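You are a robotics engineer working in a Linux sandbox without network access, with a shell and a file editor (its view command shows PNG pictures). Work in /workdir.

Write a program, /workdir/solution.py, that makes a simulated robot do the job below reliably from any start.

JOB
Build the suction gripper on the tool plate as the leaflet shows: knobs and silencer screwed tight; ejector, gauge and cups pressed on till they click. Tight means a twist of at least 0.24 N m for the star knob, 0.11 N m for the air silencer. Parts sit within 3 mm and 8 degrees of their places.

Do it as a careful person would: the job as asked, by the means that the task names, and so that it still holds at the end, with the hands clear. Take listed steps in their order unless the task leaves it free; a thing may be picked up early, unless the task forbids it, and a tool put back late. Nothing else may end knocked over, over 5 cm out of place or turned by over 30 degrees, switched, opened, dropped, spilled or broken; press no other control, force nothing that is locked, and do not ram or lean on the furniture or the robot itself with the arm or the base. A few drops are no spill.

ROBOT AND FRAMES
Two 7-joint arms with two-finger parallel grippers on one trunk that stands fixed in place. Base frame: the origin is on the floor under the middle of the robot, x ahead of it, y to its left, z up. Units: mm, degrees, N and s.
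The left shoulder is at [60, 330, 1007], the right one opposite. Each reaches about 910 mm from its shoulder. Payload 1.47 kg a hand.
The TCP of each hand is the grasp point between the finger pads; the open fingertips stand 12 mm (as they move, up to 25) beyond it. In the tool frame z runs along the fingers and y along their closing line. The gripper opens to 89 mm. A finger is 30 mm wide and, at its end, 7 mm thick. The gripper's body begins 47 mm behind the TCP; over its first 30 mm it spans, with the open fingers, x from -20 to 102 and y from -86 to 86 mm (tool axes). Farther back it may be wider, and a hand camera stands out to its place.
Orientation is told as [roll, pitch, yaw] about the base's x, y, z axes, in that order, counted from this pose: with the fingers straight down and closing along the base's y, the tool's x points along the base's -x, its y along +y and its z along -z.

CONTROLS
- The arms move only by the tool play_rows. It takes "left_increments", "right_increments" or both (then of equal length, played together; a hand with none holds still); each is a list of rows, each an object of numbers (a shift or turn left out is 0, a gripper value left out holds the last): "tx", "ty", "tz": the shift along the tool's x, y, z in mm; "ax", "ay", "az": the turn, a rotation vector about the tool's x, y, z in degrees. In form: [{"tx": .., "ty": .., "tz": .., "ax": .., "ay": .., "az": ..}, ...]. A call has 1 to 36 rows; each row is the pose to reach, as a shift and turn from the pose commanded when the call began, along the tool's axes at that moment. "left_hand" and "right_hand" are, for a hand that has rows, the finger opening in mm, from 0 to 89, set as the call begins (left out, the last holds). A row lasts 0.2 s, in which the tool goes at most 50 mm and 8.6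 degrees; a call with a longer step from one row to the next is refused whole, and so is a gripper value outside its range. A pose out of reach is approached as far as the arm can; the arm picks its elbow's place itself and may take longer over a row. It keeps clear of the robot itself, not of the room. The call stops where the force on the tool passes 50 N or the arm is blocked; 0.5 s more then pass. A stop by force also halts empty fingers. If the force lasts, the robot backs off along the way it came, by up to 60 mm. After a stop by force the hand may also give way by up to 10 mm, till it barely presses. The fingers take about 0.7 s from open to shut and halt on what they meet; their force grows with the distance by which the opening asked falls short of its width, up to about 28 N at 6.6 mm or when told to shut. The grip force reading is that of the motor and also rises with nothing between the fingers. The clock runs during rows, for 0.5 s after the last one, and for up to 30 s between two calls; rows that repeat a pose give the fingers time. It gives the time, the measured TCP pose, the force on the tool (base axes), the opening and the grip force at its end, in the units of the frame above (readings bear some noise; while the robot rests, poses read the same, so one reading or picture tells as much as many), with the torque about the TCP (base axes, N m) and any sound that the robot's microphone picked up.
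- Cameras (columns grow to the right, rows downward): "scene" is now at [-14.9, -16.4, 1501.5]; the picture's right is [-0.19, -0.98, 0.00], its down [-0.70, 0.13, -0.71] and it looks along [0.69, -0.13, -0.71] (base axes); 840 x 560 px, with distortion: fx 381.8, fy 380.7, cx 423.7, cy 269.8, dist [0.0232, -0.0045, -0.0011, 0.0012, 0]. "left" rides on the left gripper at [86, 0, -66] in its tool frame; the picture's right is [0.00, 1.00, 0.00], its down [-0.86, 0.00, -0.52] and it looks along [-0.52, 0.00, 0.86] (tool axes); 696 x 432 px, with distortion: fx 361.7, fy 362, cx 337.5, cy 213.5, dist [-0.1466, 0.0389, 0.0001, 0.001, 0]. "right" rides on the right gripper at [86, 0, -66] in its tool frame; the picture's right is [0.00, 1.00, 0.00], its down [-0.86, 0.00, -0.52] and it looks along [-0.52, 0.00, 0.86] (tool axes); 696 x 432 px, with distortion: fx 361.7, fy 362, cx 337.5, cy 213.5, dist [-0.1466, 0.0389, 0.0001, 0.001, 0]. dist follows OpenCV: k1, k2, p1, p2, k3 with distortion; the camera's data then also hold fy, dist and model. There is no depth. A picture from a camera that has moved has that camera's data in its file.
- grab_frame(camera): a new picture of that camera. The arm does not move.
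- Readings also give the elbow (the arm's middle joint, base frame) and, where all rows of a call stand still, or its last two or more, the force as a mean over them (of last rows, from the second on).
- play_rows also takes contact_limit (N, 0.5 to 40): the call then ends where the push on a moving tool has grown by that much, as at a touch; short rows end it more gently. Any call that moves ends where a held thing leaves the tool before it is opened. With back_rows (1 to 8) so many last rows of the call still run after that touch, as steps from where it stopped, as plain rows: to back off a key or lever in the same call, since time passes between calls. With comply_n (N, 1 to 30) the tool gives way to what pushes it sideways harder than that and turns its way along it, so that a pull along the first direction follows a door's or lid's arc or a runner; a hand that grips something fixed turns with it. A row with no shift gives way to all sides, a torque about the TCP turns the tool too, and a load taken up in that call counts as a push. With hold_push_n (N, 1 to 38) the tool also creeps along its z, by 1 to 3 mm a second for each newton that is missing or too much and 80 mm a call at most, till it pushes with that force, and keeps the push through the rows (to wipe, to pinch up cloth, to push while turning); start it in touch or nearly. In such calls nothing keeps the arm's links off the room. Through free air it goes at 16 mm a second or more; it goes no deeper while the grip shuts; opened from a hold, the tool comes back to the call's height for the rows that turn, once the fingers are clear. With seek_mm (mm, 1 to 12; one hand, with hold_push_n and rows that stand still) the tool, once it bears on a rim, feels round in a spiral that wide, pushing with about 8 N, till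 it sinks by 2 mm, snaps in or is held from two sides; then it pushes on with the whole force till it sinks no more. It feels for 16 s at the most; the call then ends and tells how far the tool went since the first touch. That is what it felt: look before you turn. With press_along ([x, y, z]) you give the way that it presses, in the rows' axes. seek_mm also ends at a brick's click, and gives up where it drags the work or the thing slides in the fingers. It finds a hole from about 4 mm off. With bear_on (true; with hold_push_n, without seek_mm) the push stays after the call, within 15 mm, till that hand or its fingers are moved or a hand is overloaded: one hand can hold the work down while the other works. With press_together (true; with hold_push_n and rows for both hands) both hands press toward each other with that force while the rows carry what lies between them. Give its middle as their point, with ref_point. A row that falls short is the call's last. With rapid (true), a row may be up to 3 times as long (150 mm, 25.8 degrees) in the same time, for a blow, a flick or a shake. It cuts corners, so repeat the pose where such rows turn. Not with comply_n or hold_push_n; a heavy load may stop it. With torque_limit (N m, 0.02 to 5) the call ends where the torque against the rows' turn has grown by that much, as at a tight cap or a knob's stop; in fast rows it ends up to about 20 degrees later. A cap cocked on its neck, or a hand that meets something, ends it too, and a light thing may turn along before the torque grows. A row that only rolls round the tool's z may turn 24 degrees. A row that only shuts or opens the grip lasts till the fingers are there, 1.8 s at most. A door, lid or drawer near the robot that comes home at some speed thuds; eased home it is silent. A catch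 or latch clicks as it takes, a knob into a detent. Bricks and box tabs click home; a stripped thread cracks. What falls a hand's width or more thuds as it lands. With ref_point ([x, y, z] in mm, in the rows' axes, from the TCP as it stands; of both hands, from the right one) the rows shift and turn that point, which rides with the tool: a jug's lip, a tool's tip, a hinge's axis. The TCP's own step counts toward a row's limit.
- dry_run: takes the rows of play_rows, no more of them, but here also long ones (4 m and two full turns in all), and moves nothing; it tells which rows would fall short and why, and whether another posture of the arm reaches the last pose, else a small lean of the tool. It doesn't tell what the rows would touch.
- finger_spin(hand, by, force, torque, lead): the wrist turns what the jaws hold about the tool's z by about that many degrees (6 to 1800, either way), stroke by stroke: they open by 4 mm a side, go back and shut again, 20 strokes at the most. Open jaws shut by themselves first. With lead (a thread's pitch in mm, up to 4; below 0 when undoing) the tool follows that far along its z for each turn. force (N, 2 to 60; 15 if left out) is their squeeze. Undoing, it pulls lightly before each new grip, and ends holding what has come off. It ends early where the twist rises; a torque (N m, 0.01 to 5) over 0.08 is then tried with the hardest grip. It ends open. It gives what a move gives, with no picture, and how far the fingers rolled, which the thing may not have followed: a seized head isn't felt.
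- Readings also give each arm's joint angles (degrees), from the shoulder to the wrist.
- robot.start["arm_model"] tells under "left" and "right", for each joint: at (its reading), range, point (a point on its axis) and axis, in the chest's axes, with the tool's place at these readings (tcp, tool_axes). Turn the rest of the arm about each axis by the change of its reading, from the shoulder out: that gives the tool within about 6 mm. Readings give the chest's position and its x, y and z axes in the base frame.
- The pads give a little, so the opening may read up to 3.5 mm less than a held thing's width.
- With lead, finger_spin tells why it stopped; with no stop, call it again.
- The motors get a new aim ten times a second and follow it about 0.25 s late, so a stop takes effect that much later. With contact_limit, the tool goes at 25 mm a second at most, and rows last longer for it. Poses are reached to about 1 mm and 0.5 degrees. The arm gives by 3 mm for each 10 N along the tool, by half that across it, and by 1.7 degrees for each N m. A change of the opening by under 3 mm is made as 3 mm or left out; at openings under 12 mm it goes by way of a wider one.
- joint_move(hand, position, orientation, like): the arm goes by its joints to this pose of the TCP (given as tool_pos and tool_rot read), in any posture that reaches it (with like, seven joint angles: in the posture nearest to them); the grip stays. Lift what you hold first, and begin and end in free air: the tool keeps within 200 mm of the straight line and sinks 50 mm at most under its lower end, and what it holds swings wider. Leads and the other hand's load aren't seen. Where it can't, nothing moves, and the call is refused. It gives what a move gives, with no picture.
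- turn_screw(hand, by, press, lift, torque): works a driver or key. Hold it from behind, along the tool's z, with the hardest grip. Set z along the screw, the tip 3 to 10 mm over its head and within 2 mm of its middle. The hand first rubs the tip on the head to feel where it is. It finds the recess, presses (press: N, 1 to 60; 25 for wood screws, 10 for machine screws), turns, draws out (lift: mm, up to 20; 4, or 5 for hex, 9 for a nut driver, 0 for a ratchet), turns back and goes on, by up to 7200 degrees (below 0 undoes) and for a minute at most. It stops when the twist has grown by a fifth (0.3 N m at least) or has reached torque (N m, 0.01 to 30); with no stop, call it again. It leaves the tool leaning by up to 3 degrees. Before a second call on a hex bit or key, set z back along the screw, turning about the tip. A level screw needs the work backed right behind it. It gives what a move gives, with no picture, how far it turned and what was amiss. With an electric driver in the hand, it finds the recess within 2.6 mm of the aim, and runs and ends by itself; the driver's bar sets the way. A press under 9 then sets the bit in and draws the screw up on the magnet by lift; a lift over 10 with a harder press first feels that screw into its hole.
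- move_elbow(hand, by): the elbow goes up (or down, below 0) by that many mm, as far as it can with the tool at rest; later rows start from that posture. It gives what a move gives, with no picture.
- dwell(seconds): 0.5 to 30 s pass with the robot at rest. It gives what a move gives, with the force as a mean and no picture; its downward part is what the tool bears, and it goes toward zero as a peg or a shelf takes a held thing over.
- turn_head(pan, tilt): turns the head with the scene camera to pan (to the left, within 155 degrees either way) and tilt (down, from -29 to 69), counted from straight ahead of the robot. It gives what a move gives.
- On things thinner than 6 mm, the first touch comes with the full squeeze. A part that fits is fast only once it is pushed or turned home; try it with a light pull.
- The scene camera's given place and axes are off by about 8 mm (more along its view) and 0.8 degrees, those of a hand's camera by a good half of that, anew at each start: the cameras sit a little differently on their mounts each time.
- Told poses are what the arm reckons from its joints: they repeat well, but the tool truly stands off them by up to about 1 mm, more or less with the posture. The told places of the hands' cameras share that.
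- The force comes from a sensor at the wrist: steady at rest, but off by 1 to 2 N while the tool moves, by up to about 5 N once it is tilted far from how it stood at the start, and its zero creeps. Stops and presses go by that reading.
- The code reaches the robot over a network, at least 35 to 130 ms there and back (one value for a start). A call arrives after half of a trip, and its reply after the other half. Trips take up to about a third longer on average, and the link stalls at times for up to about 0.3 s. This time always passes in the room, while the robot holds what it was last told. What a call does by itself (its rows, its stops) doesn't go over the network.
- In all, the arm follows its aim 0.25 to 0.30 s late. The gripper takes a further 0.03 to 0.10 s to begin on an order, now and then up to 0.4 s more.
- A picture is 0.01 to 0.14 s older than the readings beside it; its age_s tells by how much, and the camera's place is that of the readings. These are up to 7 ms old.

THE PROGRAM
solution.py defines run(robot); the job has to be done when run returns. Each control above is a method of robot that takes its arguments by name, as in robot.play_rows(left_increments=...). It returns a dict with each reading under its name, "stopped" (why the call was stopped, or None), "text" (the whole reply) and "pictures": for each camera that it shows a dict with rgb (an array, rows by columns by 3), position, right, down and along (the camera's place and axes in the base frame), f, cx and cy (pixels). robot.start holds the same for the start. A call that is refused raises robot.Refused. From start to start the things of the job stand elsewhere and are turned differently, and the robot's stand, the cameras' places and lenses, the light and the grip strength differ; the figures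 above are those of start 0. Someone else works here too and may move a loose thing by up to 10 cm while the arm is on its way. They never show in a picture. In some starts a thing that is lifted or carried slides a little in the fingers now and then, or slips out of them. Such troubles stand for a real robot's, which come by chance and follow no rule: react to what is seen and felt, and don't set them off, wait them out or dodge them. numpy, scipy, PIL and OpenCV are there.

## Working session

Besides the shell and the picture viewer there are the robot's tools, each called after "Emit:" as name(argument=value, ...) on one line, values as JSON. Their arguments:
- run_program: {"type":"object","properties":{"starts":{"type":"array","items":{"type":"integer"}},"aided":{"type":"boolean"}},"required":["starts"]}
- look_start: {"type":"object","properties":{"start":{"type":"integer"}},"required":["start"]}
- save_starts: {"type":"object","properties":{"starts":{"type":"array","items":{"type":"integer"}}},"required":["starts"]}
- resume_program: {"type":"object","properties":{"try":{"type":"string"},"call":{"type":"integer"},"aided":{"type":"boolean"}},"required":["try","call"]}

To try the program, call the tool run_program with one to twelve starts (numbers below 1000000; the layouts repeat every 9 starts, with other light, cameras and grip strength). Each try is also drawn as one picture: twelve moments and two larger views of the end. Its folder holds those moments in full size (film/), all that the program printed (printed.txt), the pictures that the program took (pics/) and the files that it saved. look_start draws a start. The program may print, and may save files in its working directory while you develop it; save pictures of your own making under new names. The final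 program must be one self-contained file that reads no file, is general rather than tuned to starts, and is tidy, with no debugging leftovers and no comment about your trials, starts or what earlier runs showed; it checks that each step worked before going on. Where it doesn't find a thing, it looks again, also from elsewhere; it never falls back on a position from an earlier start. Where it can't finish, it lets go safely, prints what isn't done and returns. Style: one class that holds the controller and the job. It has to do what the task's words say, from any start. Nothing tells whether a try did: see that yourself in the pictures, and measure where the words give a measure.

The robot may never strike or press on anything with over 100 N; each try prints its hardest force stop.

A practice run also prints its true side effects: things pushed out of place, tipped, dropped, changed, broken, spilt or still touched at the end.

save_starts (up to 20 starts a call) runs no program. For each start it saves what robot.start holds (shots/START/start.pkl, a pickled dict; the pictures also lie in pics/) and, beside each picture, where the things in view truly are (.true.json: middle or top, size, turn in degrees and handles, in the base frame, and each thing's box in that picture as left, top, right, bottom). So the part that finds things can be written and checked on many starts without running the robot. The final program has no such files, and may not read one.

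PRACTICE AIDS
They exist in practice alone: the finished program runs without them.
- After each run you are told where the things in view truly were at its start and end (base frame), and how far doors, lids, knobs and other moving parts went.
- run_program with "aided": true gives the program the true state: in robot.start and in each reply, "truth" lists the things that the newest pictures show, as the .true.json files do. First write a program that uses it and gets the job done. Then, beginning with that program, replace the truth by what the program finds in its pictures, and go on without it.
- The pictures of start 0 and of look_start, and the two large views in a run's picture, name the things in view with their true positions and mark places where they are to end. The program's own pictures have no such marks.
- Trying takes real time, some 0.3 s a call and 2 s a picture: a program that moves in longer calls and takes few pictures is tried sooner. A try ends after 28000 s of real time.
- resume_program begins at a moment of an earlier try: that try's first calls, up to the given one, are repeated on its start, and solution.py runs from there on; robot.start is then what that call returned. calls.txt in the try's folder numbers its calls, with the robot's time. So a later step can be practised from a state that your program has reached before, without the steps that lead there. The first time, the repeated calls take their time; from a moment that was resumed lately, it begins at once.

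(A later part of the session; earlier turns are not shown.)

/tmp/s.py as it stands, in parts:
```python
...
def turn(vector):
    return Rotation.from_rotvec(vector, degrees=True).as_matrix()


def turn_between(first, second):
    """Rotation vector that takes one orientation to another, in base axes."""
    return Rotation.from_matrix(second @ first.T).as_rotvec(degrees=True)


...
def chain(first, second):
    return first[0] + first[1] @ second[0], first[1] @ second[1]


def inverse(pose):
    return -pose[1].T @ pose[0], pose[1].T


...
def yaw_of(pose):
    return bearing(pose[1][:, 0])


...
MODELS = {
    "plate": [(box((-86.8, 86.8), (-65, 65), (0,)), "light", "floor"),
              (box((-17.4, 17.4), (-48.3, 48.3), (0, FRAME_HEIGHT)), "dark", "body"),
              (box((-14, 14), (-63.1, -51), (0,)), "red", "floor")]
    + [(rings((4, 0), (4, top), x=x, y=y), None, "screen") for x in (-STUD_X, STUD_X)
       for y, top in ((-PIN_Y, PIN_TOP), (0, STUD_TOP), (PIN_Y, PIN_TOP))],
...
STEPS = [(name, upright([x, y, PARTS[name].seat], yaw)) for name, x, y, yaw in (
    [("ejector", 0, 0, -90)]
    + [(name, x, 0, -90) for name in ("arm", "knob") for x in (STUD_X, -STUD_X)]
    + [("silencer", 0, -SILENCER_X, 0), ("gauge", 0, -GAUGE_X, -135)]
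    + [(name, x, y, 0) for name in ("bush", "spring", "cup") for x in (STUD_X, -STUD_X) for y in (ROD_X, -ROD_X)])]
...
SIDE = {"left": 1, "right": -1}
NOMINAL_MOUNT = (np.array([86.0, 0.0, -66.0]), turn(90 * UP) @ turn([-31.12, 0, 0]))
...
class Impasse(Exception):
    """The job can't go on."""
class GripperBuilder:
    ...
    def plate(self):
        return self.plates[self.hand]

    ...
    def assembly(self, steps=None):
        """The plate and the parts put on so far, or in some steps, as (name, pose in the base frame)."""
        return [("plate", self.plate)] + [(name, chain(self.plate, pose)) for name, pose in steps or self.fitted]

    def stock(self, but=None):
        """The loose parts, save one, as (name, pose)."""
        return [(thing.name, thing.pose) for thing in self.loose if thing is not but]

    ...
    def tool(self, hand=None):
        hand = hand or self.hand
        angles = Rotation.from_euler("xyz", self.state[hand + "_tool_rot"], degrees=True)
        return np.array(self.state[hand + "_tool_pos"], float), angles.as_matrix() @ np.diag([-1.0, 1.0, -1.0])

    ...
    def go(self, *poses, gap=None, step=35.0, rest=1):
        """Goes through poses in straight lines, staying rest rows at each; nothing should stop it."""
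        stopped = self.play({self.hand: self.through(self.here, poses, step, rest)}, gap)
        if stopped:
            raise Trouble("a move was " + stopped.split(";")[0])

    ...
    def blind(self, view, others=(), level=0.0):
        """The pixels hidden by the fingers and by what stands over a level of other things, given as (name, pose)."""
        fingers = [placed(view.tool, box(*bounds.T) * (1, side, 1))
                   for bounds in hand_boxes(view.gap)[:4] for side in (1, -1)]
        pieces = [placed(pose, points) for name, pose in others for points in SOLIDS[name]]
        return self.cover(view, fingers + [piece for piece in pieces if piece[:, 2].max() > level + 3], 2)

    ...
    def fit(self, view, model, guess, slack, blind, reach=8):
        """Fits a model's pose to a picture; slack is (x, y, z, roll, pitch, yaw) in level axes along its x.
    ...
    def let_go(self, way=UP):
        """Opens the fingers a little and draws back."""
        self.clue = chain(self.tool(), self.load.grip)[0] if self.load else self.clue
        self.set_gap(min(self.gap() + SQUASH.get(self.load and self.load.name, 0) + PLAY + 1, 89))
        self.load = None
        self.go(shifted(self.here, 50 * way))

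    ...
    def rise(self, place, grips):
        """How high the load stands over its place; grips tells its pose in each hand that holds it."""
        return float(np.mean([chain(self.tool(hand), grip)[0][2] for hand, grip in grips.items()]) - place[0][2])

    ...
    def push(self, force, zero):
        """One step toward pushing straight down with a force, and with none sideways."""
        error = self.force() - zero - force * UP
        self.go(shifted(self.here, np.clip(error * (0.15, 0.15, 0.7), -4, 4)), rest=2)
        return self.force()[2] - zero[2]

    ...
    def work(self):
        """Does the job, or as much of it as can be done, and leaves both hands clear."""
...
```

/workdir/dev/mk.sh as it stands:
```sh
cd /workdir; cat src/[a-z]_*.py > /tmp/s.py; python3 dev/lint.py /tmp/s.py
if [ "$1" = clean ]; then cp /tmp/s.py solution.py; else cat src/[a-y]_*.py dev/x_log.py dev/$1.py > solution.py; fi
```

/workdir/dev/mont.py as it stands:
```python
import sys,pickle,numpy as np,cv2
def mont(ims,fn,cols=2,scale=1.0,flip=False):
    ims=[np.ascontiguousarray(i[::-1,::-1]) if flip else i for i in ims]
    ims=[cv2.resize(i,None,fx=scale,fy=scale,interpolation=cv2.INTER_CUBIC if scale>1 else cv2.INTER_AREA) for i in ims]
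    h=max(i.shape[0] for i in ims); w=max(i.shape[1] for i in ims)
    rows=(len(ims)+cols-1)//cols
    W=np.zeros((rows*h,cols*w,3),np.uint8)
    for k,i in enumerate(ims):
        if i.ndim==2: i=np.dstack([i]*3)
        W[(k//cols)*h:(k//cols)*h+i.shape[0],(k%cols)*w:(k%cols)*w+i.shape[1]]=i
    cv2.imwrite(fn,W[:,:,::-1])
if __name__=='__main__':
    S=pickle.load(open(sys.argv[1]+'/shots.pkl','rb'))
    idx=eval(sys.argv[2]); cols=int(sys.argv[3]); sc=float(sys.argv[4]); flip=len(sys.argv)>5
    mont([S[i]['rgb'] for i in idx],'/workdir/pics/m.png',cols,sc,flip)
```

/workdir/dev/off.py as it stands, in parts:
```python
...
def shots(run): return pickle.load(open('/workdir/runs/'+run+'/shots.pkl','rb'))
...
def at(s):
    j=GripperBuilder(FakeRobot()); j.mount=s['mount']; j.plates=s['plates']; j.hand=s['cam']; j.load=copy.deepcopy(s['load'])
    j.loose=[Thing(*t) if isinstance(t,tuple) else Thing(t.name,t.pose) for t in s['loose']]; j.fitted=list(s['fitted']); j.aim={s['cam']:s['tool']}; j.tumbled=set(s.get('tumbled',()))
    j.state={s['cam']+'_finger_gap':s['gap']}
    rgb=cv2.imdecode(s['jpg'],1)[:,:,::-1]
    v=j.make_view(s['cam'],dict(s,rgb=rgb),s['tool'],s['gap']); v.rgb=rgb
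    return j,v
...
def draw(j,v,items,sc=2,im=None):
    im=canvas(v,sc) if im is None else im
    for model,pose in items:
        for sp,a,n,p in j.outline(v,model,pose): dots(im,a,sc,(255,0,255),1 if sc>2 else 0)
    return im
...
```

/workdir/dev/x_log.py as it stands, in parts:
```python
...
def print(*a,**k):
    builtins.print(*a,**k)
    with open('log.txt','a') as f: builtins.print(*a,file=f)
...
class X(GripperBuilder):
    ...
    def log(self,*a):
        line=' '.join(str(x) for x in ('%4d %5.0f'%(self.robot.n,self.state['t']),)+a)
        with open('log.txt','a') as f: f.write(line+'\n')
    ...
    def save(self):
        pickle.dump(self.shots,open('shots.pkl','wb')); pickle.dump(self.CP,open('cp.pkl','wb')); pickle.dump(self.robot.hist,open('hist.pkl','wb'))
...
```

View /workdir/pics/m.png

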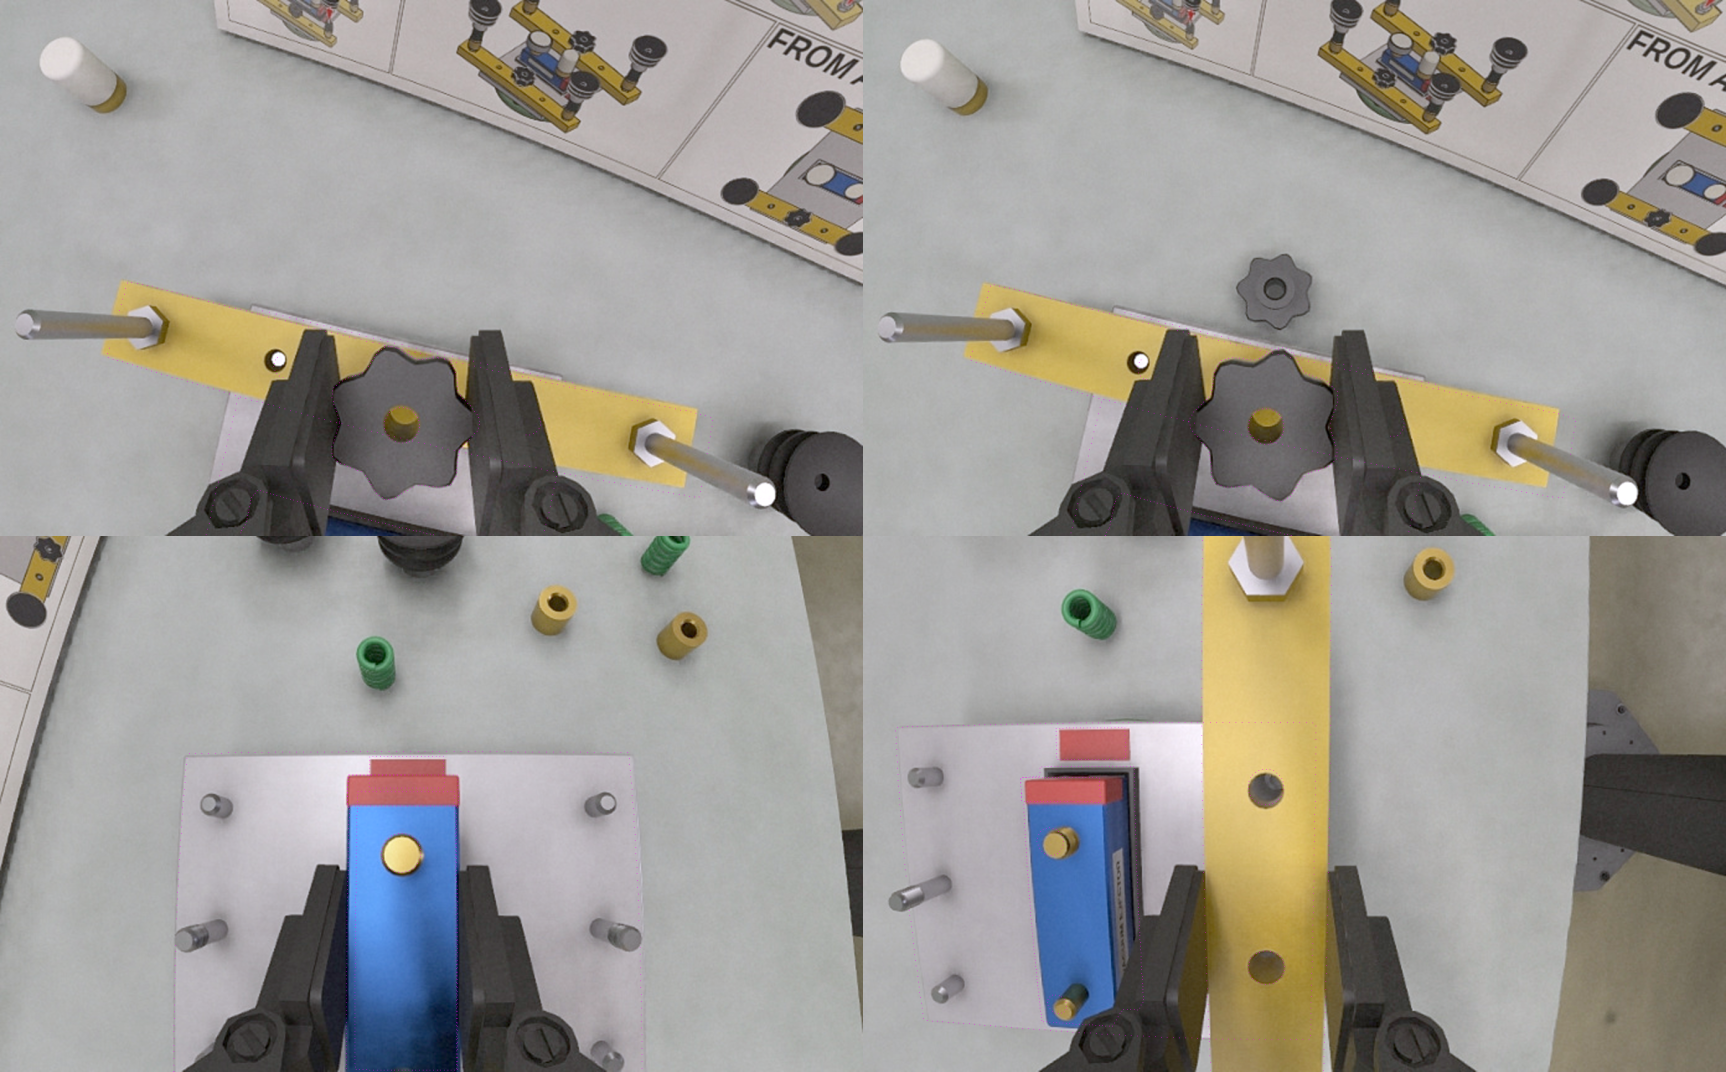

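```bash
cd /workdir; python3 - <<'E'
import pickle,numpy as np
np.set_printoptions(precision=1,suppress=True,linewidth=200)
for run,rs in (('042_start106',[(67,89),(122,136),(177,198)]),('042_start97',[(64,78)])):
  H=pickle.load(open('/workdir/runs/%s/hist.pkl'%run,'rb'))
  for a,b in rs:
    print()
    for n,k,kw,r in H:
      if a<n<b and k=='play_rows':
        print(n,r.get('left_tool_pos'),r.get('left_tool_rot'),r.get('left_ft_force'),r.get('left_wrist_torque'),r.get('left_finger_gap'),r.get('left_grip_force'),'H' if 'heard' in r['text'] else '')
E
grep -h -m1 " press " runs/04[2]_*/log.txt runs/038_*/log.txt | cut -c13-150
```

```text
68 [713.1, -13.4, 833.7] [0.4, 40.2, 90.3] [0.5, -0.5, -2.1] [-0.02, 0.07, -0.07] 27.9 28.1 
69 [712.6, -13.7, 826.2] [0.3, 40.4, 90.1] [0.3, 0.5, -1.9] [0.05, 0.09, -0.09] 27.9 27.6 
70 [712.7, -13.9, 823.9] [0.1, 40.0, 89.9] [-0.6, -0.2, 1.0] [-0.03, 0.02, -0.08] 27.9 27.5 
71 [712.8, -13.8, 823.8] [0.0, 40.1, 89.7] [-2.6, 0.6, 5.2] [0.0, 0.03, -0.11] 27.9 28.4 
72 [712.7, -13.8, 823.8] [-0.1, 40.1, 89.7] [-2.3, 0.9, 8.5] [0.04, 0.1, -0.14] 27.9 27.8 
73 [712.7, -13.8, 823.7] [-0.2, 40.2, 89.6] [-3.8, 0.8, 13.2] [0.09, 0.18, -0.14] 27.9 29.0 
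74 [712.7, -13.8, 823.6] [-0.3, 40.4, 89.6] [-3.5, 1.5, 16.0] [-0.04, 0.23, -0.17] 27.9 27.6 
75 [712.7, -13.8, 823.4] [-0.4, 40.6, 89.5] [-6.5, 2.9, 21.2] [-0.06, 0.27, -0.15] 27.9 28.2 
76 [712.6, -13.7, 823.4] [-0.6, 40.8, 89.4] [-5.6, 1.6, 24.1] [-0.07, 0.3, -0.13] 27.9 27.8 
77 [712.6, -13.6, 823.2] [-0.7, 40.9, 89.4] [-5.6, 2.1, 28.4] [-0.09, 0.4, -0.18] 27.9 27.9 
78 [712.6, -13.7, 823.3] [-0.8, 40.9, 89.4] [-0.4, -0.8, 22.4] [-0.14, 0.3, -0.2] 27.9 28.4 
79 [712.5, -13.6, 823.3] [-0.8, 40.9, 89.5] [2.2, -2.2, 17.4] [-0.2, 0.21, -0.15] 27.9 28.3 
80 [712.1, -13.4, 823.3] [-0.7, 40.9, 89.7] [3.5, -2.7, 12.6] [-0.25, 0.11, -0.05] 27.9 28.0 
81 [711.7, -13.2, 823.4] [-0.7, 40.8, 89.6] [3.6, -2.1, 8.2] [-0.3, 0.01, -0.12] 27.9 28.3 
82 [711.7, -13.2, 823.5] [-0.6, 40.7, 89.5] [4.7, -3.1, 3.5] [-0.34, -0.08, -0.14] 27.9 28.5 
83 [711.6, -13.2, 823.6] [-0.6, 40.7, 89.5] [7.4, -4.6, -1.8] [-0.43, -0.19, -0.15] 27.9 27.4 
84 [711.8, -13.4, 823.8] [-0.3, 40.4, 89.7] [4.6, -2.5, -0.3] [-0.25, -0.07, -0.13] 27.9 28.0 
85 [711.9, -13.5, 823.9] [0.0, 40.2, 89.9] [3.1, -1.9, -0.6] [-0.18, -0.01, -0.1] 27.9 27.5 
86 [712.2, -13.6, 823.9] [0.0, 40.1, 89.9] [3.5, -2.3, -1.8] [-0.13, -0.02, -0.09] 27.9 28.5 
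87 [712.2, -13.6, 823.9] [0.0, 40.1, 89.9] [3.3, -1.9, -1.6] [-0.15, -0.03, -0.09] 27.9 27.9 
88 [711.9, -14.5, 834.6] [0.3, 40.0, 90.0] [0.6, -0.4, -1.8] [-0.02, 0.07, -0.08] 27.9 28.2 

123 [712.8, -14.6, 833.8] [-0.4, 39.9, 89.3] [0.6, -0.1, -2.1] [-0.04, 0.08, -0.09] 27.9 28.0 
124 [712.3, -14.4, 826.5] [-0.3, 39.8, 89.3] [0.7, -0.2, -2.2] [-0.03, 0.1, -0.08] 27.9 27.4 
125 [712.6, -14.2, 824.0] [-0.3, 39.8, 89.3] [0.3, 0.3, -0.5] [-0.01, 0.16, -0.09] 27.9 27.3 
126 [712.7, -14.2, 823.9] [-0.3, 39.9, 89.4] [-1.6, 1.1, 4.4] [0.05, 0.26, -0.08] 27.9 27.6 
127 [712.6, -14.1, 823.8] [-0.4, 39.9, 89.3] [-1.4, 1.4, 7.5] [0.06, 0.31, -0.09] 27.9 27.9 
128 [712.6, -14.1, 823.8] [-0.5, 40.0, 89.3] [-3.6, 1.6, 12.4] [0.1, 0.36, -0.04] 27.9 27.9 
129 [712.6, -14.1, 823.6] [-0.5, 40.2, 89.3] [-6.1, 2.7, 16.2] [0.06, 0.39, -0.02] 27.9 27.8 
130 [712.4, -14.2, 823.2] [-0.8, 40.4, 89.1] [-6.3, 3.6, 19.3] [-0.07, 0.37, -0.04] 27.9 27.7 
131 [712.3, -14.3, 823.0] [-1.1, 40.5, 89.0] [-5.5, 2.5, 23.5] [-0.11, 0.43, -0.13] 27.9 28.1 
132 [712.3, -14.3, 823.0] [-1.2, 40.5, 88.9] [-5.1, 2.8, 26.7] [-0.07, 0.51, -0.15] 27.9 27.9 
133 [712.2, -14.2, 823.0] [-1.3, 40.6, 88.9] [-3.9, 1.2, 29.2] [-0.06, 0.56, -0.13] 27.9 27.9 
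134 [712.1, -14.2, 823.0] [-1.4, 40.7, 88.8] [0.6, -0.9, 24.8] [-0.15, 0.47, -0.16] 27.9 27.5 
135 [712.0, -14.1, 823.1] [-1.5, 40.7, 88.9] [2.8, -2.1, 19.4] [-0.27, 0.32, -0.07] 27.9 27.3 

178 [711.8, -14.0, 833.2] [0.1, 39.6, 89.5] [0.3, -0.4, -2.0] [-0.02, 0.04, -0.04] 27.9 28.0 
179 [712.5, -14.0, 824.3] [0.1, 39.8, 89.5] [-1.0, 1.0, 2.8] [-0.08, 0.17, -0.07] 27.9 28.2 
180 [712.5, -14.0, 824.3] [0.0, 39.9, 89.5] [-2.1, 1.7, 7.2] [-0.04, 0.27, -0.05] 27.9 28.4 
181 [712.6, -14.0, 824.2] [0.0, 39.9, 89.5] [-3.8, 1.5, 10.8] [0.0, 0.31, 0.03] 27.9 28.0 
182 [712.5, -14.0, 824.1] [-0.3, 40.0, 89.4] [-4.4, 2.0, 14.8] [-0.01, 0.33, 0.02] 27.9 27.8 
183 [712.5, -14.0, 824.0] [-0.4, 40.2, 89.3] [-6.9, 3.1, 18.7] [-0.03, 0.34, 0.05] 27.9 27.9 
184 [712.1, -13.9, 822.7] [-0.7, 40.4, 89.0] [-7.0, 4.6, 22.9] [-0.07, 0.5, -0.17] 27.9 28.3 
185 [712.1, -13.9, 822.7] [-0.8, 40.5, 88.9] [-4.9, 2.3, 25.1] [-0.05, 0.42, -0.07] 27.9 28.1 
186 [712.1, -13.8, 822.7] [-0.9, 40.6, 88.9] [-4.5, 1.5, 28.9] [-0.05, 0.49, -0.08] 27.9 28.4 
187 [712.0, -13.8, 822.7] [-1.0, 40.6, 88.8] [0.6, -1.2, 23.1] [-0.08, 0.37, -0.08] 27.9 28.0 
188 [711.9, -13.8, 822.7] [-1.1, 40.6, 88.9] [3.3, -2.9, 17.7] [-0.17, 0.28, -0.02] 27.9 27.7 
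189 [712.0, -13.9, 822.7] [-0.9, 40.4, 89.0] [2.8, -2.0, 13.9] [-0.14, 0.18, -0.02] 27.9 27.6 
190 [711.9, -13.9, 822.8] [-0.9, 40.3, 89.1] [5.1, -3.3, 9.0] [-0.17, 0.09, 0.02] 27.9 27.4 
191 [711.5, -13.2, 822.9] [-0.8, 40.3, 89.2] [5.0, -3.3, 4.6] [-0.23, 0.02, 0.04] 27.9 27.6 
192 [711.5, -13.2, 823.0] [-0.8, 40.2, 89.1] [5.6, -3.1, 0.1] [-0.26, -0.06, -0.1] 27.9 27.8 
193 [711.6, -13.2, 823.0] [-0.7, 40.2, 89.2] [3.7, -2.4, -0.3] [-0.25, -0.1, -0.05] 27.9 27.5 
194 [711.6, -13.2, 823.1] [-0.7, 40.0, 89.3] [4.5, -2.0, -2.1] [-0.19, -0.11, -0.07] 27.9 27.6 
195 [711.8, -13.6, 824.3] [-0.4, 39.9, 89.5] [3.3, -1.4, 0.0] [-0.14, -0.01, -0.07] 27.9 27.6 
196 [711.8, -13.6, 824.3] [-0.4, 39.9, 89.5] [3.6, -1.3, -1.2] [-0.15, -0.04, -0.05] 27.9 27.6 
197 [711.7, -13.5, 825.5] [-0.1, 39.7, 89.7] [1.7, -1.0, -2.5] [-0.08, 0.01, 0.0] 27.9 28.2 

66 [707.5, -13.0, 832.9] [0.2, 39.6, 90.4] [-0.2, 0.3, -1.4] [-0.02, -0.02, 0.01] 28.0 27.5 
67 [707.5, -12.9, 833.2] [0.1, 39.6, 90.4] [-0.1, 0.2, -1.4] [-0.01, -0.02, 0.01] 28.0 28.1 
68 [709.5, -11.9, 833.6] [0.2, 40.1, 89.9] [-0.5, 0.1, -1.4] [0.0, -0.06, 0.05] 28.0 28.0 
69 [709.2, -11.9, 834.2] [-0.5, 39.5, 90.0] [-0.2, 0.4, -1.4] [-0.03, -0.03, 0.02] 28.0 28.6 
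70 [709.3, -12.3, 834.2] [0.2, 40.0, 89.9] [-0.2, 0.0, -1.3] [0.01, -0.03, 0.02] 28.0 27.7 
71 [709.4, -12.6, 824.6] [0.0, 39.9, 90.0] [-1.0, 0.5, -0.1] [-0.02, -0.07, 0.08] 28.0 28.4 
72 [709.4, -12.5, 824.5] [-0.1, 40.0, 90.0] [-2.9, 0.5, 4.7] [0.04, -0.03, 0.13] 28.0 27.5 
73 [709.4, -12.5, 824.5] [-0.2, 40.0, 89.9] [-2.2, 0.5, 7.9] [0.07, 0.05, 0.1] 28.0 28.2 
74 [709.5, -12.5, 824.4] [-0.2, 40.1, 89.9] [-4.1, 1.5, 11.7] [0.08, 0.1, 0.12] 28.0 27.5 
75 [709.5, -12.5, 824.2] [-0.4, 40.4, 89.8] [-4.6, 2.3, 15.8] [-0.02, 0.15, 0.09] 28.0 27.9 
76 [709.6, -12.5, 824.1] [-0.4, 40.6, 89.8] [-6.8, 3.6, 19.8] [-0.05, 0.21, 0.08] 28.0 28.3 
77 [709.1, -12.2, 822.7] [-0.6, 40.8, 89.6] [-6.5, 3.5, 23.4] [-0.14, 0.27, 0.04] 28.0 28.1 H
  press 10/0.9 13/0.9 17/0.7 20/0.6 23/-0.3 rise -0.3
  press 6/1.3 9/1.2 14/1.2 17/1.0 21/1.0 24/-0.3 rise -0.3
  press 6/1.3 10/1.3 14/1.2 17/1.0 21/1.0 24/-0.3 rise -0.3
  press 6/1.0 9/0.9 14/0.9 18/0.7 21/0.7 24/-0.5 rise -0.4
  press 3/0.8 7/0.7 11/0.7 15/0.6 18/0.4 22/0.6 25/-0.4 rise -0.4
  press 6/2.4 9/1.9 13/1.7 16/1.6 19/1.5 24/1.4 26/0.5 rise 0.5
  press 3/1.5 7/1.4 11/1.4 15/1.3 18/1.2 23/1.1 26/1.1 30/0.9 rise 12.2
  press 9/1.1 14/1.0 17/0.9 20/0.8 24/-0.2 rise -0.2
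  press 9/1.2 12/1.1 17/1.0 20/1.0 22/-0.1 rise -0.1
  press 6/1.4 9/1.4 13/1.3 17/1.2 21/1.1 25/-0.3 rise -0.3
  press 6/1.2 9/1.1 13/1.1 17/1.0 21/0.9 24/-0.4 rise -0.3
  press 9/1.2 14/1.1 17/1.0 22/0.9 24/-0.2 rise -0.2
  press 7/1.1 10/1.0 13/1.0 19/0.9 21/0.7 24/-0.2 rise -0.2
  press 6/1.1 10/1.1 14/1.0 17/0.9 21/0.7 24/-0.3 rise -0.2
  press 6/1.0 11/0.9 15/0.8 18/0.7 21/0.6 25/-0.3 rise -0.2
  press 9/0.9 14/0.8 17/0.6 21/0.6 24/-0.7 rise -0.8
  press 6/1.1 9/1.1 14/1.0 17/0.8 21/0.8 24/-0.2 rise -0.2
  press 9/0.6 13/0.5 18/0.5 20/0.3 23/-0.5 rise -0.5
  press 6/0.6 10/0.5 13/0.5 18/0.4 21/0.3 24/-0.7 rise -0.8
  press 6/0.9 9/0.9 14/0.8 18/0.7 21/0.7 24/-0.3 rise -0.3
  press 8/1.0 13/0.8 16/0.8 20/0.6 23/-0.7 rise -0.6
  press 6/1.0 10/0.9 14/0.9 17/0.7 21/0.7 24/-0.3 rise -0.4
  press 6/0.9 9/0.9 14/0.8 18/0.7 21/0.5 24/-0.4 rise -0.4
  press 6/2.0 10/1.9 13/1.3 17/1.2 21/1.0 24/0.0 rise 0.2
```

```bash
cd /workdir; cat > dev/e1.py <<'E'
def run(robot):
    j=X(robot,('042_start106',46)); X.prepare=lambda s:None
    def st(s,tag,place,grips): s.log(tag,s.tool()[0],turn_between(s.t00[1],s.tool()[1]),'F',s.force(),'T',s.state['left_wrist_torque'],'rise %.1f'%s.rise(place,grips),s.sounds)
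    def press_home(s,part,place,grips,zero):
        s.fs=[]; s.pg=(place,grips); s.t00=s.here; force=5
        while force<27 and not s.clicked:
            force=s.push(force+5,zero); st(s,'p',place,grips)
        for ax in ([0,1,0],[0,-1,0],[1,0,0],[-1,0,0],[0,0,1],[0,0,-1]):
            base=s.here
            for a in (0.7,1.4,2.1,0):
                if s.clicked: break
                R=turn(np.array(ax)*a); s.go((place[0]+R@(base[0]-place[0]),R@base[1]),rest=2); st(s,'rock %s %s'%(ax,a),place,grips)
        while force<38 and not s.clicked:
            force=s.push(force+5,zero); st(s,'p',place,grips)
        for _ in range(8): s.push(0,zero); st(s,'r',place,grips)
        raise Impasse('stop')
    X.press_home=press_home; X.recover=lambda s:s.let_go()
    try:
        j.work()
    except Exception: print(traceback.format_exc())
    finally: j.save()
E
sh dev/mk.sh e1; cd dev; cat > t73.py <<'E'
from off import *
import glob
for r in sorted(glob.glob('/workdir/runs/042_*')+glob.glob('/workdir/runs/038_*')):
    S=shots(r.split('/')[-1]); s=S[20]; o=[]
    for h in SIDE:
        d=chain(inverse(NOMINAL_MOUNT),s['mount'][h]); o+=[d[0].round(1),turn_between(np.eye(3),d[1])]
    print(r[-8:],*o,s['f'],s['cx'])
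E
python3 t73.py
```

```text
unused globals ['PIN_TOP', '_', 'lobe', 'skeleton']
_start82 [-1.4 -3.1  8.2] [0.28 0.29 0.39] [ 2.5 -7.9  6.4] [-0.58  0.41 -0.  ] 361.7 337.5
_start84 [1.1 0.5 7.5] [-0.12  0.02  0.18] [0.6 3.4 0.1] [-0.1  -0.03  0.25] 361.7 337.5
_start85 [ 0.2 -3.8 -3.1] [0.22 0.05 0.1 ] [ 5.9  0.9 -2.2] [-0.35  0.04  0.47] 361.7 337.5
_start86 [-2.  -2.6 -4.7] [-0.37  0.42 -0.06] [-0.3  1.3  8. ] [-0.3  -0.08 -0.  ] 361.7 337.5
_start87 [-3.5 -2.2 -5.5] [0.02 0.22 0.35] [ 5.5 -0.5 -6. ] [-0.11 -0.05 -0.1 ] 361.7 337.5
_start88 [-1.5  2.8 -6.8] [ 0.13 -0.28 -0.12] [ 1.  -2.9  1.8] [ 0.42  0.12 -0.04] 361.7 337.5
_start89 [2.8 0.3 4. ] [ 0.29 -0.13 -0.57] [-0.9  0.  -2.2] [-0.09 -0.26 -0.33] 361.7 337.5
_start90 [ 1.8 -0.1  5.1] [ 0.25 -0.23 -0.36] [-0.  -0.9  4. ] [-0.16  0.22 -0.19] 361.7 337.5
_start91 [ 0.3 -3.3 -6. ] [-0.14 -0.35 -0.31] [2.3 0.5 2. ] [-0.4  -0.15 -0.15] 361.7 337.5
_start92 [  4.   -1.6 -12. ] [ 0.05  0.33 -0.04] [ 0.1 -2.  -6. ] [-0.14  0.23  0.3 ] 361.7 337.5
_start93 [ 3.2 -5.   0.8] [0.29 0.32 0.19] [ 0.9 -0.2  7.8] [-0.21 -0.05  0.12] 361.7 337.5
_start94 [ 1.3 -3.5  0.9] [ 0.41  0.16 -0.  ] [1.7 2.1 2.4] [-0.18 -0.   -0.12] 361.7 337.5
start100 [ 4.  -0.1  2.5] [-0.5   0.6   0.03] [1.4 0.3 0.5] [-0.09  0.13  0.06] 361.7 337.5
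start101 [ 2.4  6.1 -3.6] [-0.25 -0.19  0.1 ] [-1.  -1.2  2. ] [-0.23 -0.68 -0.16] 361.7 337.5
start102 [ 3.7  0.6 -3.4] [0.09 0.92 0.41] [2.5 2.9 0. ] [-0.22  0.06 -0.46] 361.7 337.5
start103 [ 0.6 -2.2  8.6] [-0.12  0.36 -0.17] [ 6.5 -2.2 -3.1] [-0.09 -0.03  0.22] 361.7 337.5
start104 [ -3.6 -10.   -5.3] [-0.13 -0.4   0.13] [1.5 0.9 3.1] [0.1  0.27 0.14] 361.7 337.5
start105 [ 2.1 -6.4 10.6] [-0.04 -0.15  0.1 ] [-3.2  2.9  7.5] [-0.48 -0.02  0.04] 361.7 337.5
start106 [ 4.9 -1.7  6.5] [0.12 0.25 0.04] [ 5.4 -1.7  9.1] [-0.42  0.01  0.25] 361.7 337.5
_start95 [ 0.8 -3.2 -5.1] [-0.03 -0.25  0.15] [-5.3  0.3 -1.5] [ 0.25  0.39 -0.32] 361.7 337.5
_start96 [ 1.2 -2.3 -4.3] [ 0.   -0.21 -0.26] [-0.1 -0.1  8.5] [-0.1  -0.02  0.34] 361.7 337.5
_start97 [-1.7  3.6  9.4] [-0.01  0.29 -0.35] [ 5.7 -3.5  0.4] [-0.26 -0.05  0.  ] 361.7 337.5
_start98 [1.  0.3 2.5] [ 0.45 -0.23 -0.43] [3.8 0.4 5.8] [0.07 0.11 0.12] 361.7 337.5
_start99 [ 1.6 -5.6  1.7] [ 0.09 -0.27  0.02] [ 1.  -1.5  6.6] [-0.02  0.26  0.05] 361.7 337.5
```

Emit:
resume_program(try="042_start106", call=46)

```text
start 106: the program ran to its end; ended at 151 s after 69 calls; force stops 0; side effects: none; picture: runs/043_start106/film.png
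truly, at the start (base frame, mm): cup arm middle [719.0, 122.0, 778.0], turned 18.0 degrees; guide bush middle [638.0, -168.0, 748.0], turned 74.0 degrees; coil spring middle [725.0, -136.0, 753.0], turned 92.0 degrees; guide bush middle [570.0, -157.0, 748.0], turned 74.0 degrees; coil spring middle [602.0, -255.0, 753.0], turned 76.0 degrees; cup arm middle [696.0, 241.0, 778.0], turned 2.0 degrees; guide bush middle [525.0, -281.0, 748.0], turned 100.0 degrees; coil spring middle [575.0, -205.0, 753.0], turned 118.0 degrees; guide bush middle [561.0, -352.0, 748.0], turned 80.0 degrees; coil spring middle [568.0, -310.0, 753.0], turned 59.0 degrees; star knob middle [598.0, 329.0, 751.0], turned 74.0 degrees; suction cup middle [705.0, -203.0, 760.0], turned 91.0 degrees; suction cup middle [687.0, -273.0, 760.0], turned 80.0 degrees; star knob middle [584.0, 390.0, 751.0], turned 106.0 degrees; suction cup middle [773.0, -221.0, 760.0], turned 92.0 degrees; suction cup middle [701.0, -368.0, 760.0], turned 116.0 degrees
truly, at the end (base frame, mm): cup arm middle [719.0, 122.0, 778.0], turned 18.0 degrees; guide bush middle [638.0, -168.0, 748.0], turned 74.0 degrees; coil spring middle [725.0, -136.0, 753.0], turned 92.0 degrees; guide bush middle [570.0, -157.0, 748.0], turned 74.0 degrees; coil spring middle [602.0, -255.0, 753.0], turned 76.0 degrees; cup arm middle [696.0, 241.0, 778.0], turned 2.0 degrees; guide bush middle [525.0, -281.0, 748.0], turned 100.0 degrees; coil spring middle [575.0, -205.0, 753.0], turned 118.0 degrees; guide bush middle [561.0, -352.0, 748.0], turned 80.0 degrees; coil spring middle [568.0, -310.0, 753.0], turned 59.0 degrees; star knob middle [598.0, 329.0, 751.0], turned 74.0 degrees; suction cup middle [705.0, -203.0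, 760.0], turned 91.0 degrees; suction cup middle [687.0, -273.0, 760.0], turned 80.0 degrees; star knob middle [584.0, 390.0, 751.0], turned 106.0 degrees; suction cup middle [773.0, -221.0, 760.0], turned 92.0 degrees; suction cup middle [701.0, -368.0, 760.0], turned 116.0 degrees
Stopped: stop. Not put on: 1 x ejector, 2 x arm, 2 x knob, 1 x silencer, 1 x gauge, 4 x bush, 4 x spring, 4 x cup
```

```bash
cd /workdir; cat runs/043_start106/log.txt | cut -c1-170
```

```text
  46    63 == cp 0 real 0 cpu 1
  46    63 STEP 0 ejector [0. 0. 0.]
  49    68   pick ejector (688.3 339.8 739.5 y-77 t0) left hd -77 tilt 40 room 28.8  #0
  60    81    load #2 [-1.1  0.2  0. ] bias -1.5 sup 0.78/215 gap 27.9 
  63    86    load #3 [ 0.  -0.1 -0. ] bias -1.5 sup 0.81/215 gap 27.9 
  63    86    measure #3 [-1.   1.7  0. ] 0.2  hd -91
  69    94      lower [0.3 0.4 1.7] F [ 0.6 -0.7 -0.5] gap 27.9
  70    95 p [712.7 -13.5 823.4] [ 0.5 -0.4 -0.4] F [-2.6  0.9  4.5] T [0.04, 0.06, -0.1] rise 1.6 []
  71    96 p [712.6 -13.4 823.3] [ 0.4 -0.7 -0.4] F [-2.6  1.5  7.4] T [0.0, 0.04, -0.13] rise 1.5 []
  72    97 p [712.6 -13.3 823.3] [ 0.2 -0.7 -0.3] F [-6.   3.1 12.8] T [0.09, 0.07, -0.07] rise 1.5 []
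  73    99 p [712.6 -13.2 823.3] [-0.  -0.8 -0.3] F [-4.7  1.9 15.7] T [0.07, 0.11, -0.09] rise 1.5 []
  74   100 p [712.5 -13.2 823.2] [-0.1 -0.9 -0.3] F [-4.   1.7 18.8] T [0.11, 0.2, -0.12] rise 1.4 []
  75   101 p [712.5 -13.2 823.2] [-0.2 -0.9 -0.3] F [-6.8  3.5 23.9] T [0.12, 0.3, -0.12] rise 1.4 []
  76   102 p [712.5 -13.1 823.2] [-0.3 -0.9 -0.3] F [-5.5  2.1 26.9] T [0.12, 0.36, -0.13] rise 1.5 []
  77   103 rock [0, 1, 0] 0.7 [712.6 -13.  823.2] [-0.5 -0.8 -0.1] F [-7.7  3.2 28.3] T [0.13, 0.06, -0.11] rise 1.5 []
  78   104 rock [0, 1, 0] 1.4 [712.9 -13.  823.3] [-0.6 -0.3 -0.2] F [-7.8  3.3 27.8] T [0.1, -0.07, -0.12] rise 1.6 []
  79   106 rock [0, 1, 0] 2.1 [713.2 -12.8 823.4] [-0.7  0.5 -0.1] F [-8.5  4.3 28. ] T [-0.02, -0.09, -0.16] rise 1.7 []
  80   107 rock [0, 1, 0] 0 [712.4 -12.9 823.3] [-0.4 -1.  -0.1] F [-3.8  1.7 27.3] T [-0.01, 0.42, -0.2] rise 1.6 []
  81   108 rock [0, -1, 0] 0.7 [712.4 -12.8 823.3] [-0.6 -1.1 -0.1] F [-5.4  1.8 27.9] T [0.12, 0.5, -0.15] rise 1.6 []
  82   109 rock [0, -1, 0] 1.4 [712.3 -12.8 823.3] [-0.5 -1.2 -0.1] F [-4.2  1.6 27.6] T [-0.02, 0.73, -0.15] rise 1.6 []
  83   110 rock [0, -1, 0] 2.1 [711.9 -12.7 823.5] [-0.7 -2.   0. ] F [-4.5  2.1 28.1] T [0.04, 0.83, -0.15] rise 1.8 []
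  84   112 rock [0, -1, 0] 0 [712.4 -12.8 823.3] [-0.5 -1.  -0. ] F [-5.7  2.4 27.6] T [0.03, 0.21, -0.15] rise 1.6 []
  85   113 rock [1, 0, 0] 0.7 [712.4 -13.1 823.3] [-0.  -1.   0.1] F [-5.5  2.5 26.5] T [-0.08, 0.26, -0.14] rise 1.5 []
  86   114 rock [1, 0, 0] 1.4 [712.4 -13.3 823.3] [ 0.5 -1.   0.1] F [-6.2  2.9 26.5] T [-0.18, 0.22, -0.11] rise 1.5 []
  87   115 rock [1, 0, 0] 2.1 [712.6 -13.6 823.1] [ 0.9 -1.  -0. ] F [-6.2  3.  26.8] T [-0.26, 0.27, -0.16] rise 1.2 []
  88   116 rock [1, 0, 0] 0 [712.4 -13.1 823.2] [-0.4 -0.9 -0. ] F [-6.4  3.1 27.1] T [0.01, 0.22, -0.16] rise 1.5 []
  89   118 rock [-1, 0, 0] 0.7 [712.4 -12.8 823.2] [-1.  -0.9  0. ] F [-5.9  2.5 26.9] T [0.11, 0.23, -0.16] rise 1.5 []
  90   119 rock [-1, 0, 0] 1.4 [712.4 -12.4 823.2] [-1.6 -1.   0.1] F [-6.7  3.1 28.2] T [0.12, 0.24, -0.17] rise 1.6 []
  91   120 rock [-1, 0, 0] 2.1 [712.5 -12.1 823.2] [-2.  -0.9  0.1] F [-7.4  4.3 28.4] T [0.2, 0.29, -0.17] rise 1.7 []
  92   121 rock [-1, 0, 0] 0 [712.5 -12.8 823.3] [-0.8 -0.9  0.1] F [-6.1  3.2 26.9] T [0.03, 0.26, -0.19] rise 1.6 []
  93   122 rock [0, 0, 1] 0.7 [712.5 -12.9 823.3] [-0.7 -0.9  0.1] F [-5.8  2.6 27.5] T [-0.09, 0.2, -0.4] rise 1.6 []
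  94   124 rock [0, 0, 1] 1.4 [712.4 -12.9 823.3] [-0.7 -0.9  0.3] F [-4.8  2.7 27.4] T [-0.13, 0.23, -0.64] rise 1.6 []
  95   125 rock [0, 0, 1] 2.1 [712.2 -12.9 823.3] [-0.8 -1.   0.9] F [-5.   3.  27.8] T [-0.16, 0.24, -0.72] rise 1.6 []
  96   126 rock [0, 0, 1] 0 [712.3 -13.1 823. ] [-0.7 -0.9  0.4] F [-7.8  3.2 28.2] T [-0.06, 0.24, 0.13] rise 1.3 []
  97   127 rock [0, 0, -1] 0.7 [712.4 -13.1 823. ] [-0.7 -0.9  0.2] F [-8.6  3.3 28.4] T [-0.05, 0.21, 0.31] rise 1.3 []
  98   128 rock [0, 0, -1] 1.4 [712.4 -13.2 823. ] [-0.7 -0.9 -0.3] F [-9.2  3.8 28.4] T [-0.08, 0.26, 0.37] rise 1.3 []
  99   130 rock [0, 0, -1] 2.1 [712.4 -13.3 822.9] [-0.7 -0.9 -0.9] F [-9.7  3.7 28.6] T [-0.08, 0.28, 0.61] rise 1.2 []
 100   131 rock [0, 0, -1] 0 [712.4 -13.4 823. ] [-0.7 -0.9 -0.4] F [-6.4  2.9 27.9] T [-0.07, 0.24, -0.27] rise 1.3 []
 101   132 p [712.4 -13.3 823. ] [-0.8 -1.  -0.3] F [-4.3  1.4 29.5] T [-0.11, 0.27, -0.28] rise 1.3 []
 102   133 p [712.3 -13.2 823. ] [-0.9 -1.1 -0.3] F [-4.8  1.7 33.8] T [-0.09, 0.33, -0.26] rise 1.3 []
 103   134 p [712.3 -13.2 822.9] [-0.9 -1.1 -0.3] F [-4.1  1.4 37. ] T [-0.03, 0.45, -0.28] rise 1.2 []
 104   135 r [712.3 -13.2 823. ] [-0.9 -1.1 -0.2] F [-2.1  0.5 33.1] T [-0.1, 0.36, -0.25] rise 1.3 []
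 105   137 r [712.2 -13.1 823. ] [-0.9 -1.2  0.1] F [ 2.5 -1.9 27.4] T [-0.16, 0.24, -0.14] rise 1.3 []
 106   138 r [712.2 -13.2 823. ] [-0.8 -1.1  0.1] F [ 2.8 -2.7 22.7] T [-0.2, 0.13, -0.05] rise 1.3 []
 107   139 r [712.2 -13.2 823. ] [-0.8 -1.1  0.1] F [ 5.6 -4.4 17.6] T [-0.22, 0.05, -0.06] rise 1.3 []
 108   140 r [712.2 -13.3 823. ] [-0.5 -1.   0.2] F [ 5.8 -3.8 12.2] T [-0.18, -0.07, -0.04] rise 1.3 []
 109   141 r [711.8 -13.1 823.1] [-0.3 -0.9  0.1] F [ 5.5 -2.7  8.3] T [-0.13, -0.1, -0.12] rise 1.4 []
 110   142 r [711.9 -13.2 823.1] [-0.1 -0.8  0.1] F [ 5.6 -3.1  3.7] T [-0.17, -0.18, -0.09] rise 1.3 []
 111   144 r [712.  -13.2 823.2] [ 0.1 -0.5  0. ] F [ 5.4 -2.   1.2] T [-0.11, -0.09, -0.11] rise 1.4 []
Stopped: stop. Not put on: 1 x ejector, 2 x arm, 2 x knob, 1 x silencer, 1 x gauge, 4 x bush, 4 x spring, 4 x cup
```

```bash
cd /workdir/dev; cat > t74.py <<'E'
from off import *
import glob
ims=[]
for r in sorted(glob.glob('/workdir/runs/042_*')+glob.glob('/workdir/runs/038_*')):
    S=shots(r.split('/')[-1]); o=[]
    for i,s in enumerate(S):
        if s['by']=='bring' and s['load'].name=='arm' or s['by']=='view_of' and len(s['fitted']) in(2,3):
            j,v=at(s); others=j.stock()+([(j.load.name, chain(v.tool, j.load.grip))] if j.load else [])
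            A=j.assembly()
            p=j.fit(v,MODELS['plate'],j.plate,(3,3,3,0,0,1),j.blind(v,others+A[1:],j.plate[0][2]),8)
            e=j.fit(v,MODELS['ejector'],chain(p.pose,STEPS[0][1]),(3,3,3,0,0,1),j.blind(v,others+A[2:],j.plate[0][2]+20),5)
            d=chain(inverse(p.pose),e.pose); o.append('%s %.1f'%(d[0].round(1),yaw_of(d)+90))
            if len(o)==2 and r[-3:] in('106','t97'): ims.append(draw(j,v,[(MODELS['plate'],p.pose),(MODELS['ejector'],e.pose)],4)[500:1300,900:1900])
            if len(o)==1 and r[-3:] in('106','t97'): ims.append(draw(j,v,[(MODELS['plate'],p.pose),(MODELS['ejector'],e.pose)],4)[600:1400,200:1200])
            if len(o)>=3: break
    print(r[-8:],*o,sep=' | ')
mont(ims,'/workdir/pics/m.png',2,0.75)
E
python3 t74.py
```

```text
_start82 | [ 1.1  0.3 -2.4] 0.0 | [-1.1  0.5  0.7] -0.1 | [-0.3  0.7  2.2] 0.2
_start84 | [ 1.9  0.1 -3.6] -0.1 | [-0.9  0.3  0.1] -0.1 | [0.4 0.6 2. ] -0.1
_start85 | [ 0.4  0.3 -0.9] -0.1 | [-1.   0.5  0.8] -0.2 | [-0.5  0.7  2.3] 0.1
_start86 | [ 0.8  0.5 -2. ] 0.0 | [-0.7  0.5 -0. ] -0.2 | [-0.2  0.7  1.2] 0.0
_start87 | [-0.3  0.   0.4] -0.1 | [-0.5  0.4  0.4] -0.3 | [-0.2  0.7  2.5] 0.1
_start88 | [ 0.7  0.2 -1.5] -0.0 | [-0.6  0.3  0.2] -0.1 | [0.2 0.6 1.9] 0.1
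_start89 | [ 1.2  0.1 -2.7] 0.1 | [-0.5  0.2 -0.2] -0.2 | [0.1 0.5 0.6] -0.1
_start90 | [ 1.4  0.2 -2.6] 0.0 | [-1.   0.4  0.7] -0.1 | [-0.2  0.6  2.6] 0.0
_start91 | [ 1.2  0.2 -2.8] -0.0 | [-0.6  0.3 -0.4] -0.1 | [-0.3  0.6  0.6] 0.0
_start92 | [ 1.2  0.3 -2.5] 0.1 | [-0.9  0.4  0.8] -0.1 | [0.2 0.8 2.8] -0.1
_start93 | [ 1.1  0.2 -1.8] -0.0 | [-0.5  0.4  0.5] -0.2 | [-0.1  0.8  2.9] 0.0
_start94 | [ 1.1  0.4 -2. ] -0.1 | [-1.   0.5  0.7] -0.1 | [-0.1  0.8  1.9] -0.1
start100 | [ 2.3  0.1 -4.5] -0.0 | [-0.8  0.4  0.5] -0.1 | [0.1 0.7 2.2] -0.0
start101 | [ 1.1 -0.  -2.7] 0.1 | [-0.5  0.3 -0.2] -0.0 | [0.  0.6 1.9] -0.1
start102 | [ 0.8  0.2 -1.2] 0.0 | [-0.6  0.5  0.8] -0.2 | [-0.   0.9  2.7] -0.0
start103 | [ 0.5  0.1 -1.2] 0.0 | [-0.2  0.3 -0. ] -0.3 | [-0.   0.8  2.9] 0.0
start104 | [ 0.5  0.3 -1.3] -0.1 | [-1.   0.4  0.6] -0.1 | [-0.1  0.6  2.3] -0.1
start105 | [ 1.3  0.4 -2.5] 0.1 | [-0.9  0.4  0.5] -0.1 | [-0.1  0.7  2.1] 0.2
start106 | [ 0.8  0.6 -1. ] 0.4 | [-1.6  0.3  2.5] 0.1 | [-0.5  0.8  4. ] -0.2
_start95 | [ 1.4  0.6 -2.9] -0.0 | [-0.9  0.3  0.6] -0.1 | [-0.1  0.6  2.5] -0.2
_start96 | [ 0.8  0.2 -1.6] 0.0 | [-1.   0.3  1. ] -0.1 | [-0.2  0.6  2. ] 0.0
_start97 | [ 0.9 -0.  -1.5] -0.0 | [-0.8  0.3  0.8] -0.2 | [-0.3  0.6  2.6] -0.1
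_start98 | [ 0.9  0.2 -1.7] -0.1 | [-1.1  0.4  1. ] -0.1 | [-0.1  0.6  2.6] -0.1
_start99 | [ 1.8  0.5 -3.8] -0.0 | [-0.7  0.4  0.3] -0.2 | [-0.2  0.6  1.7] -0.1
```

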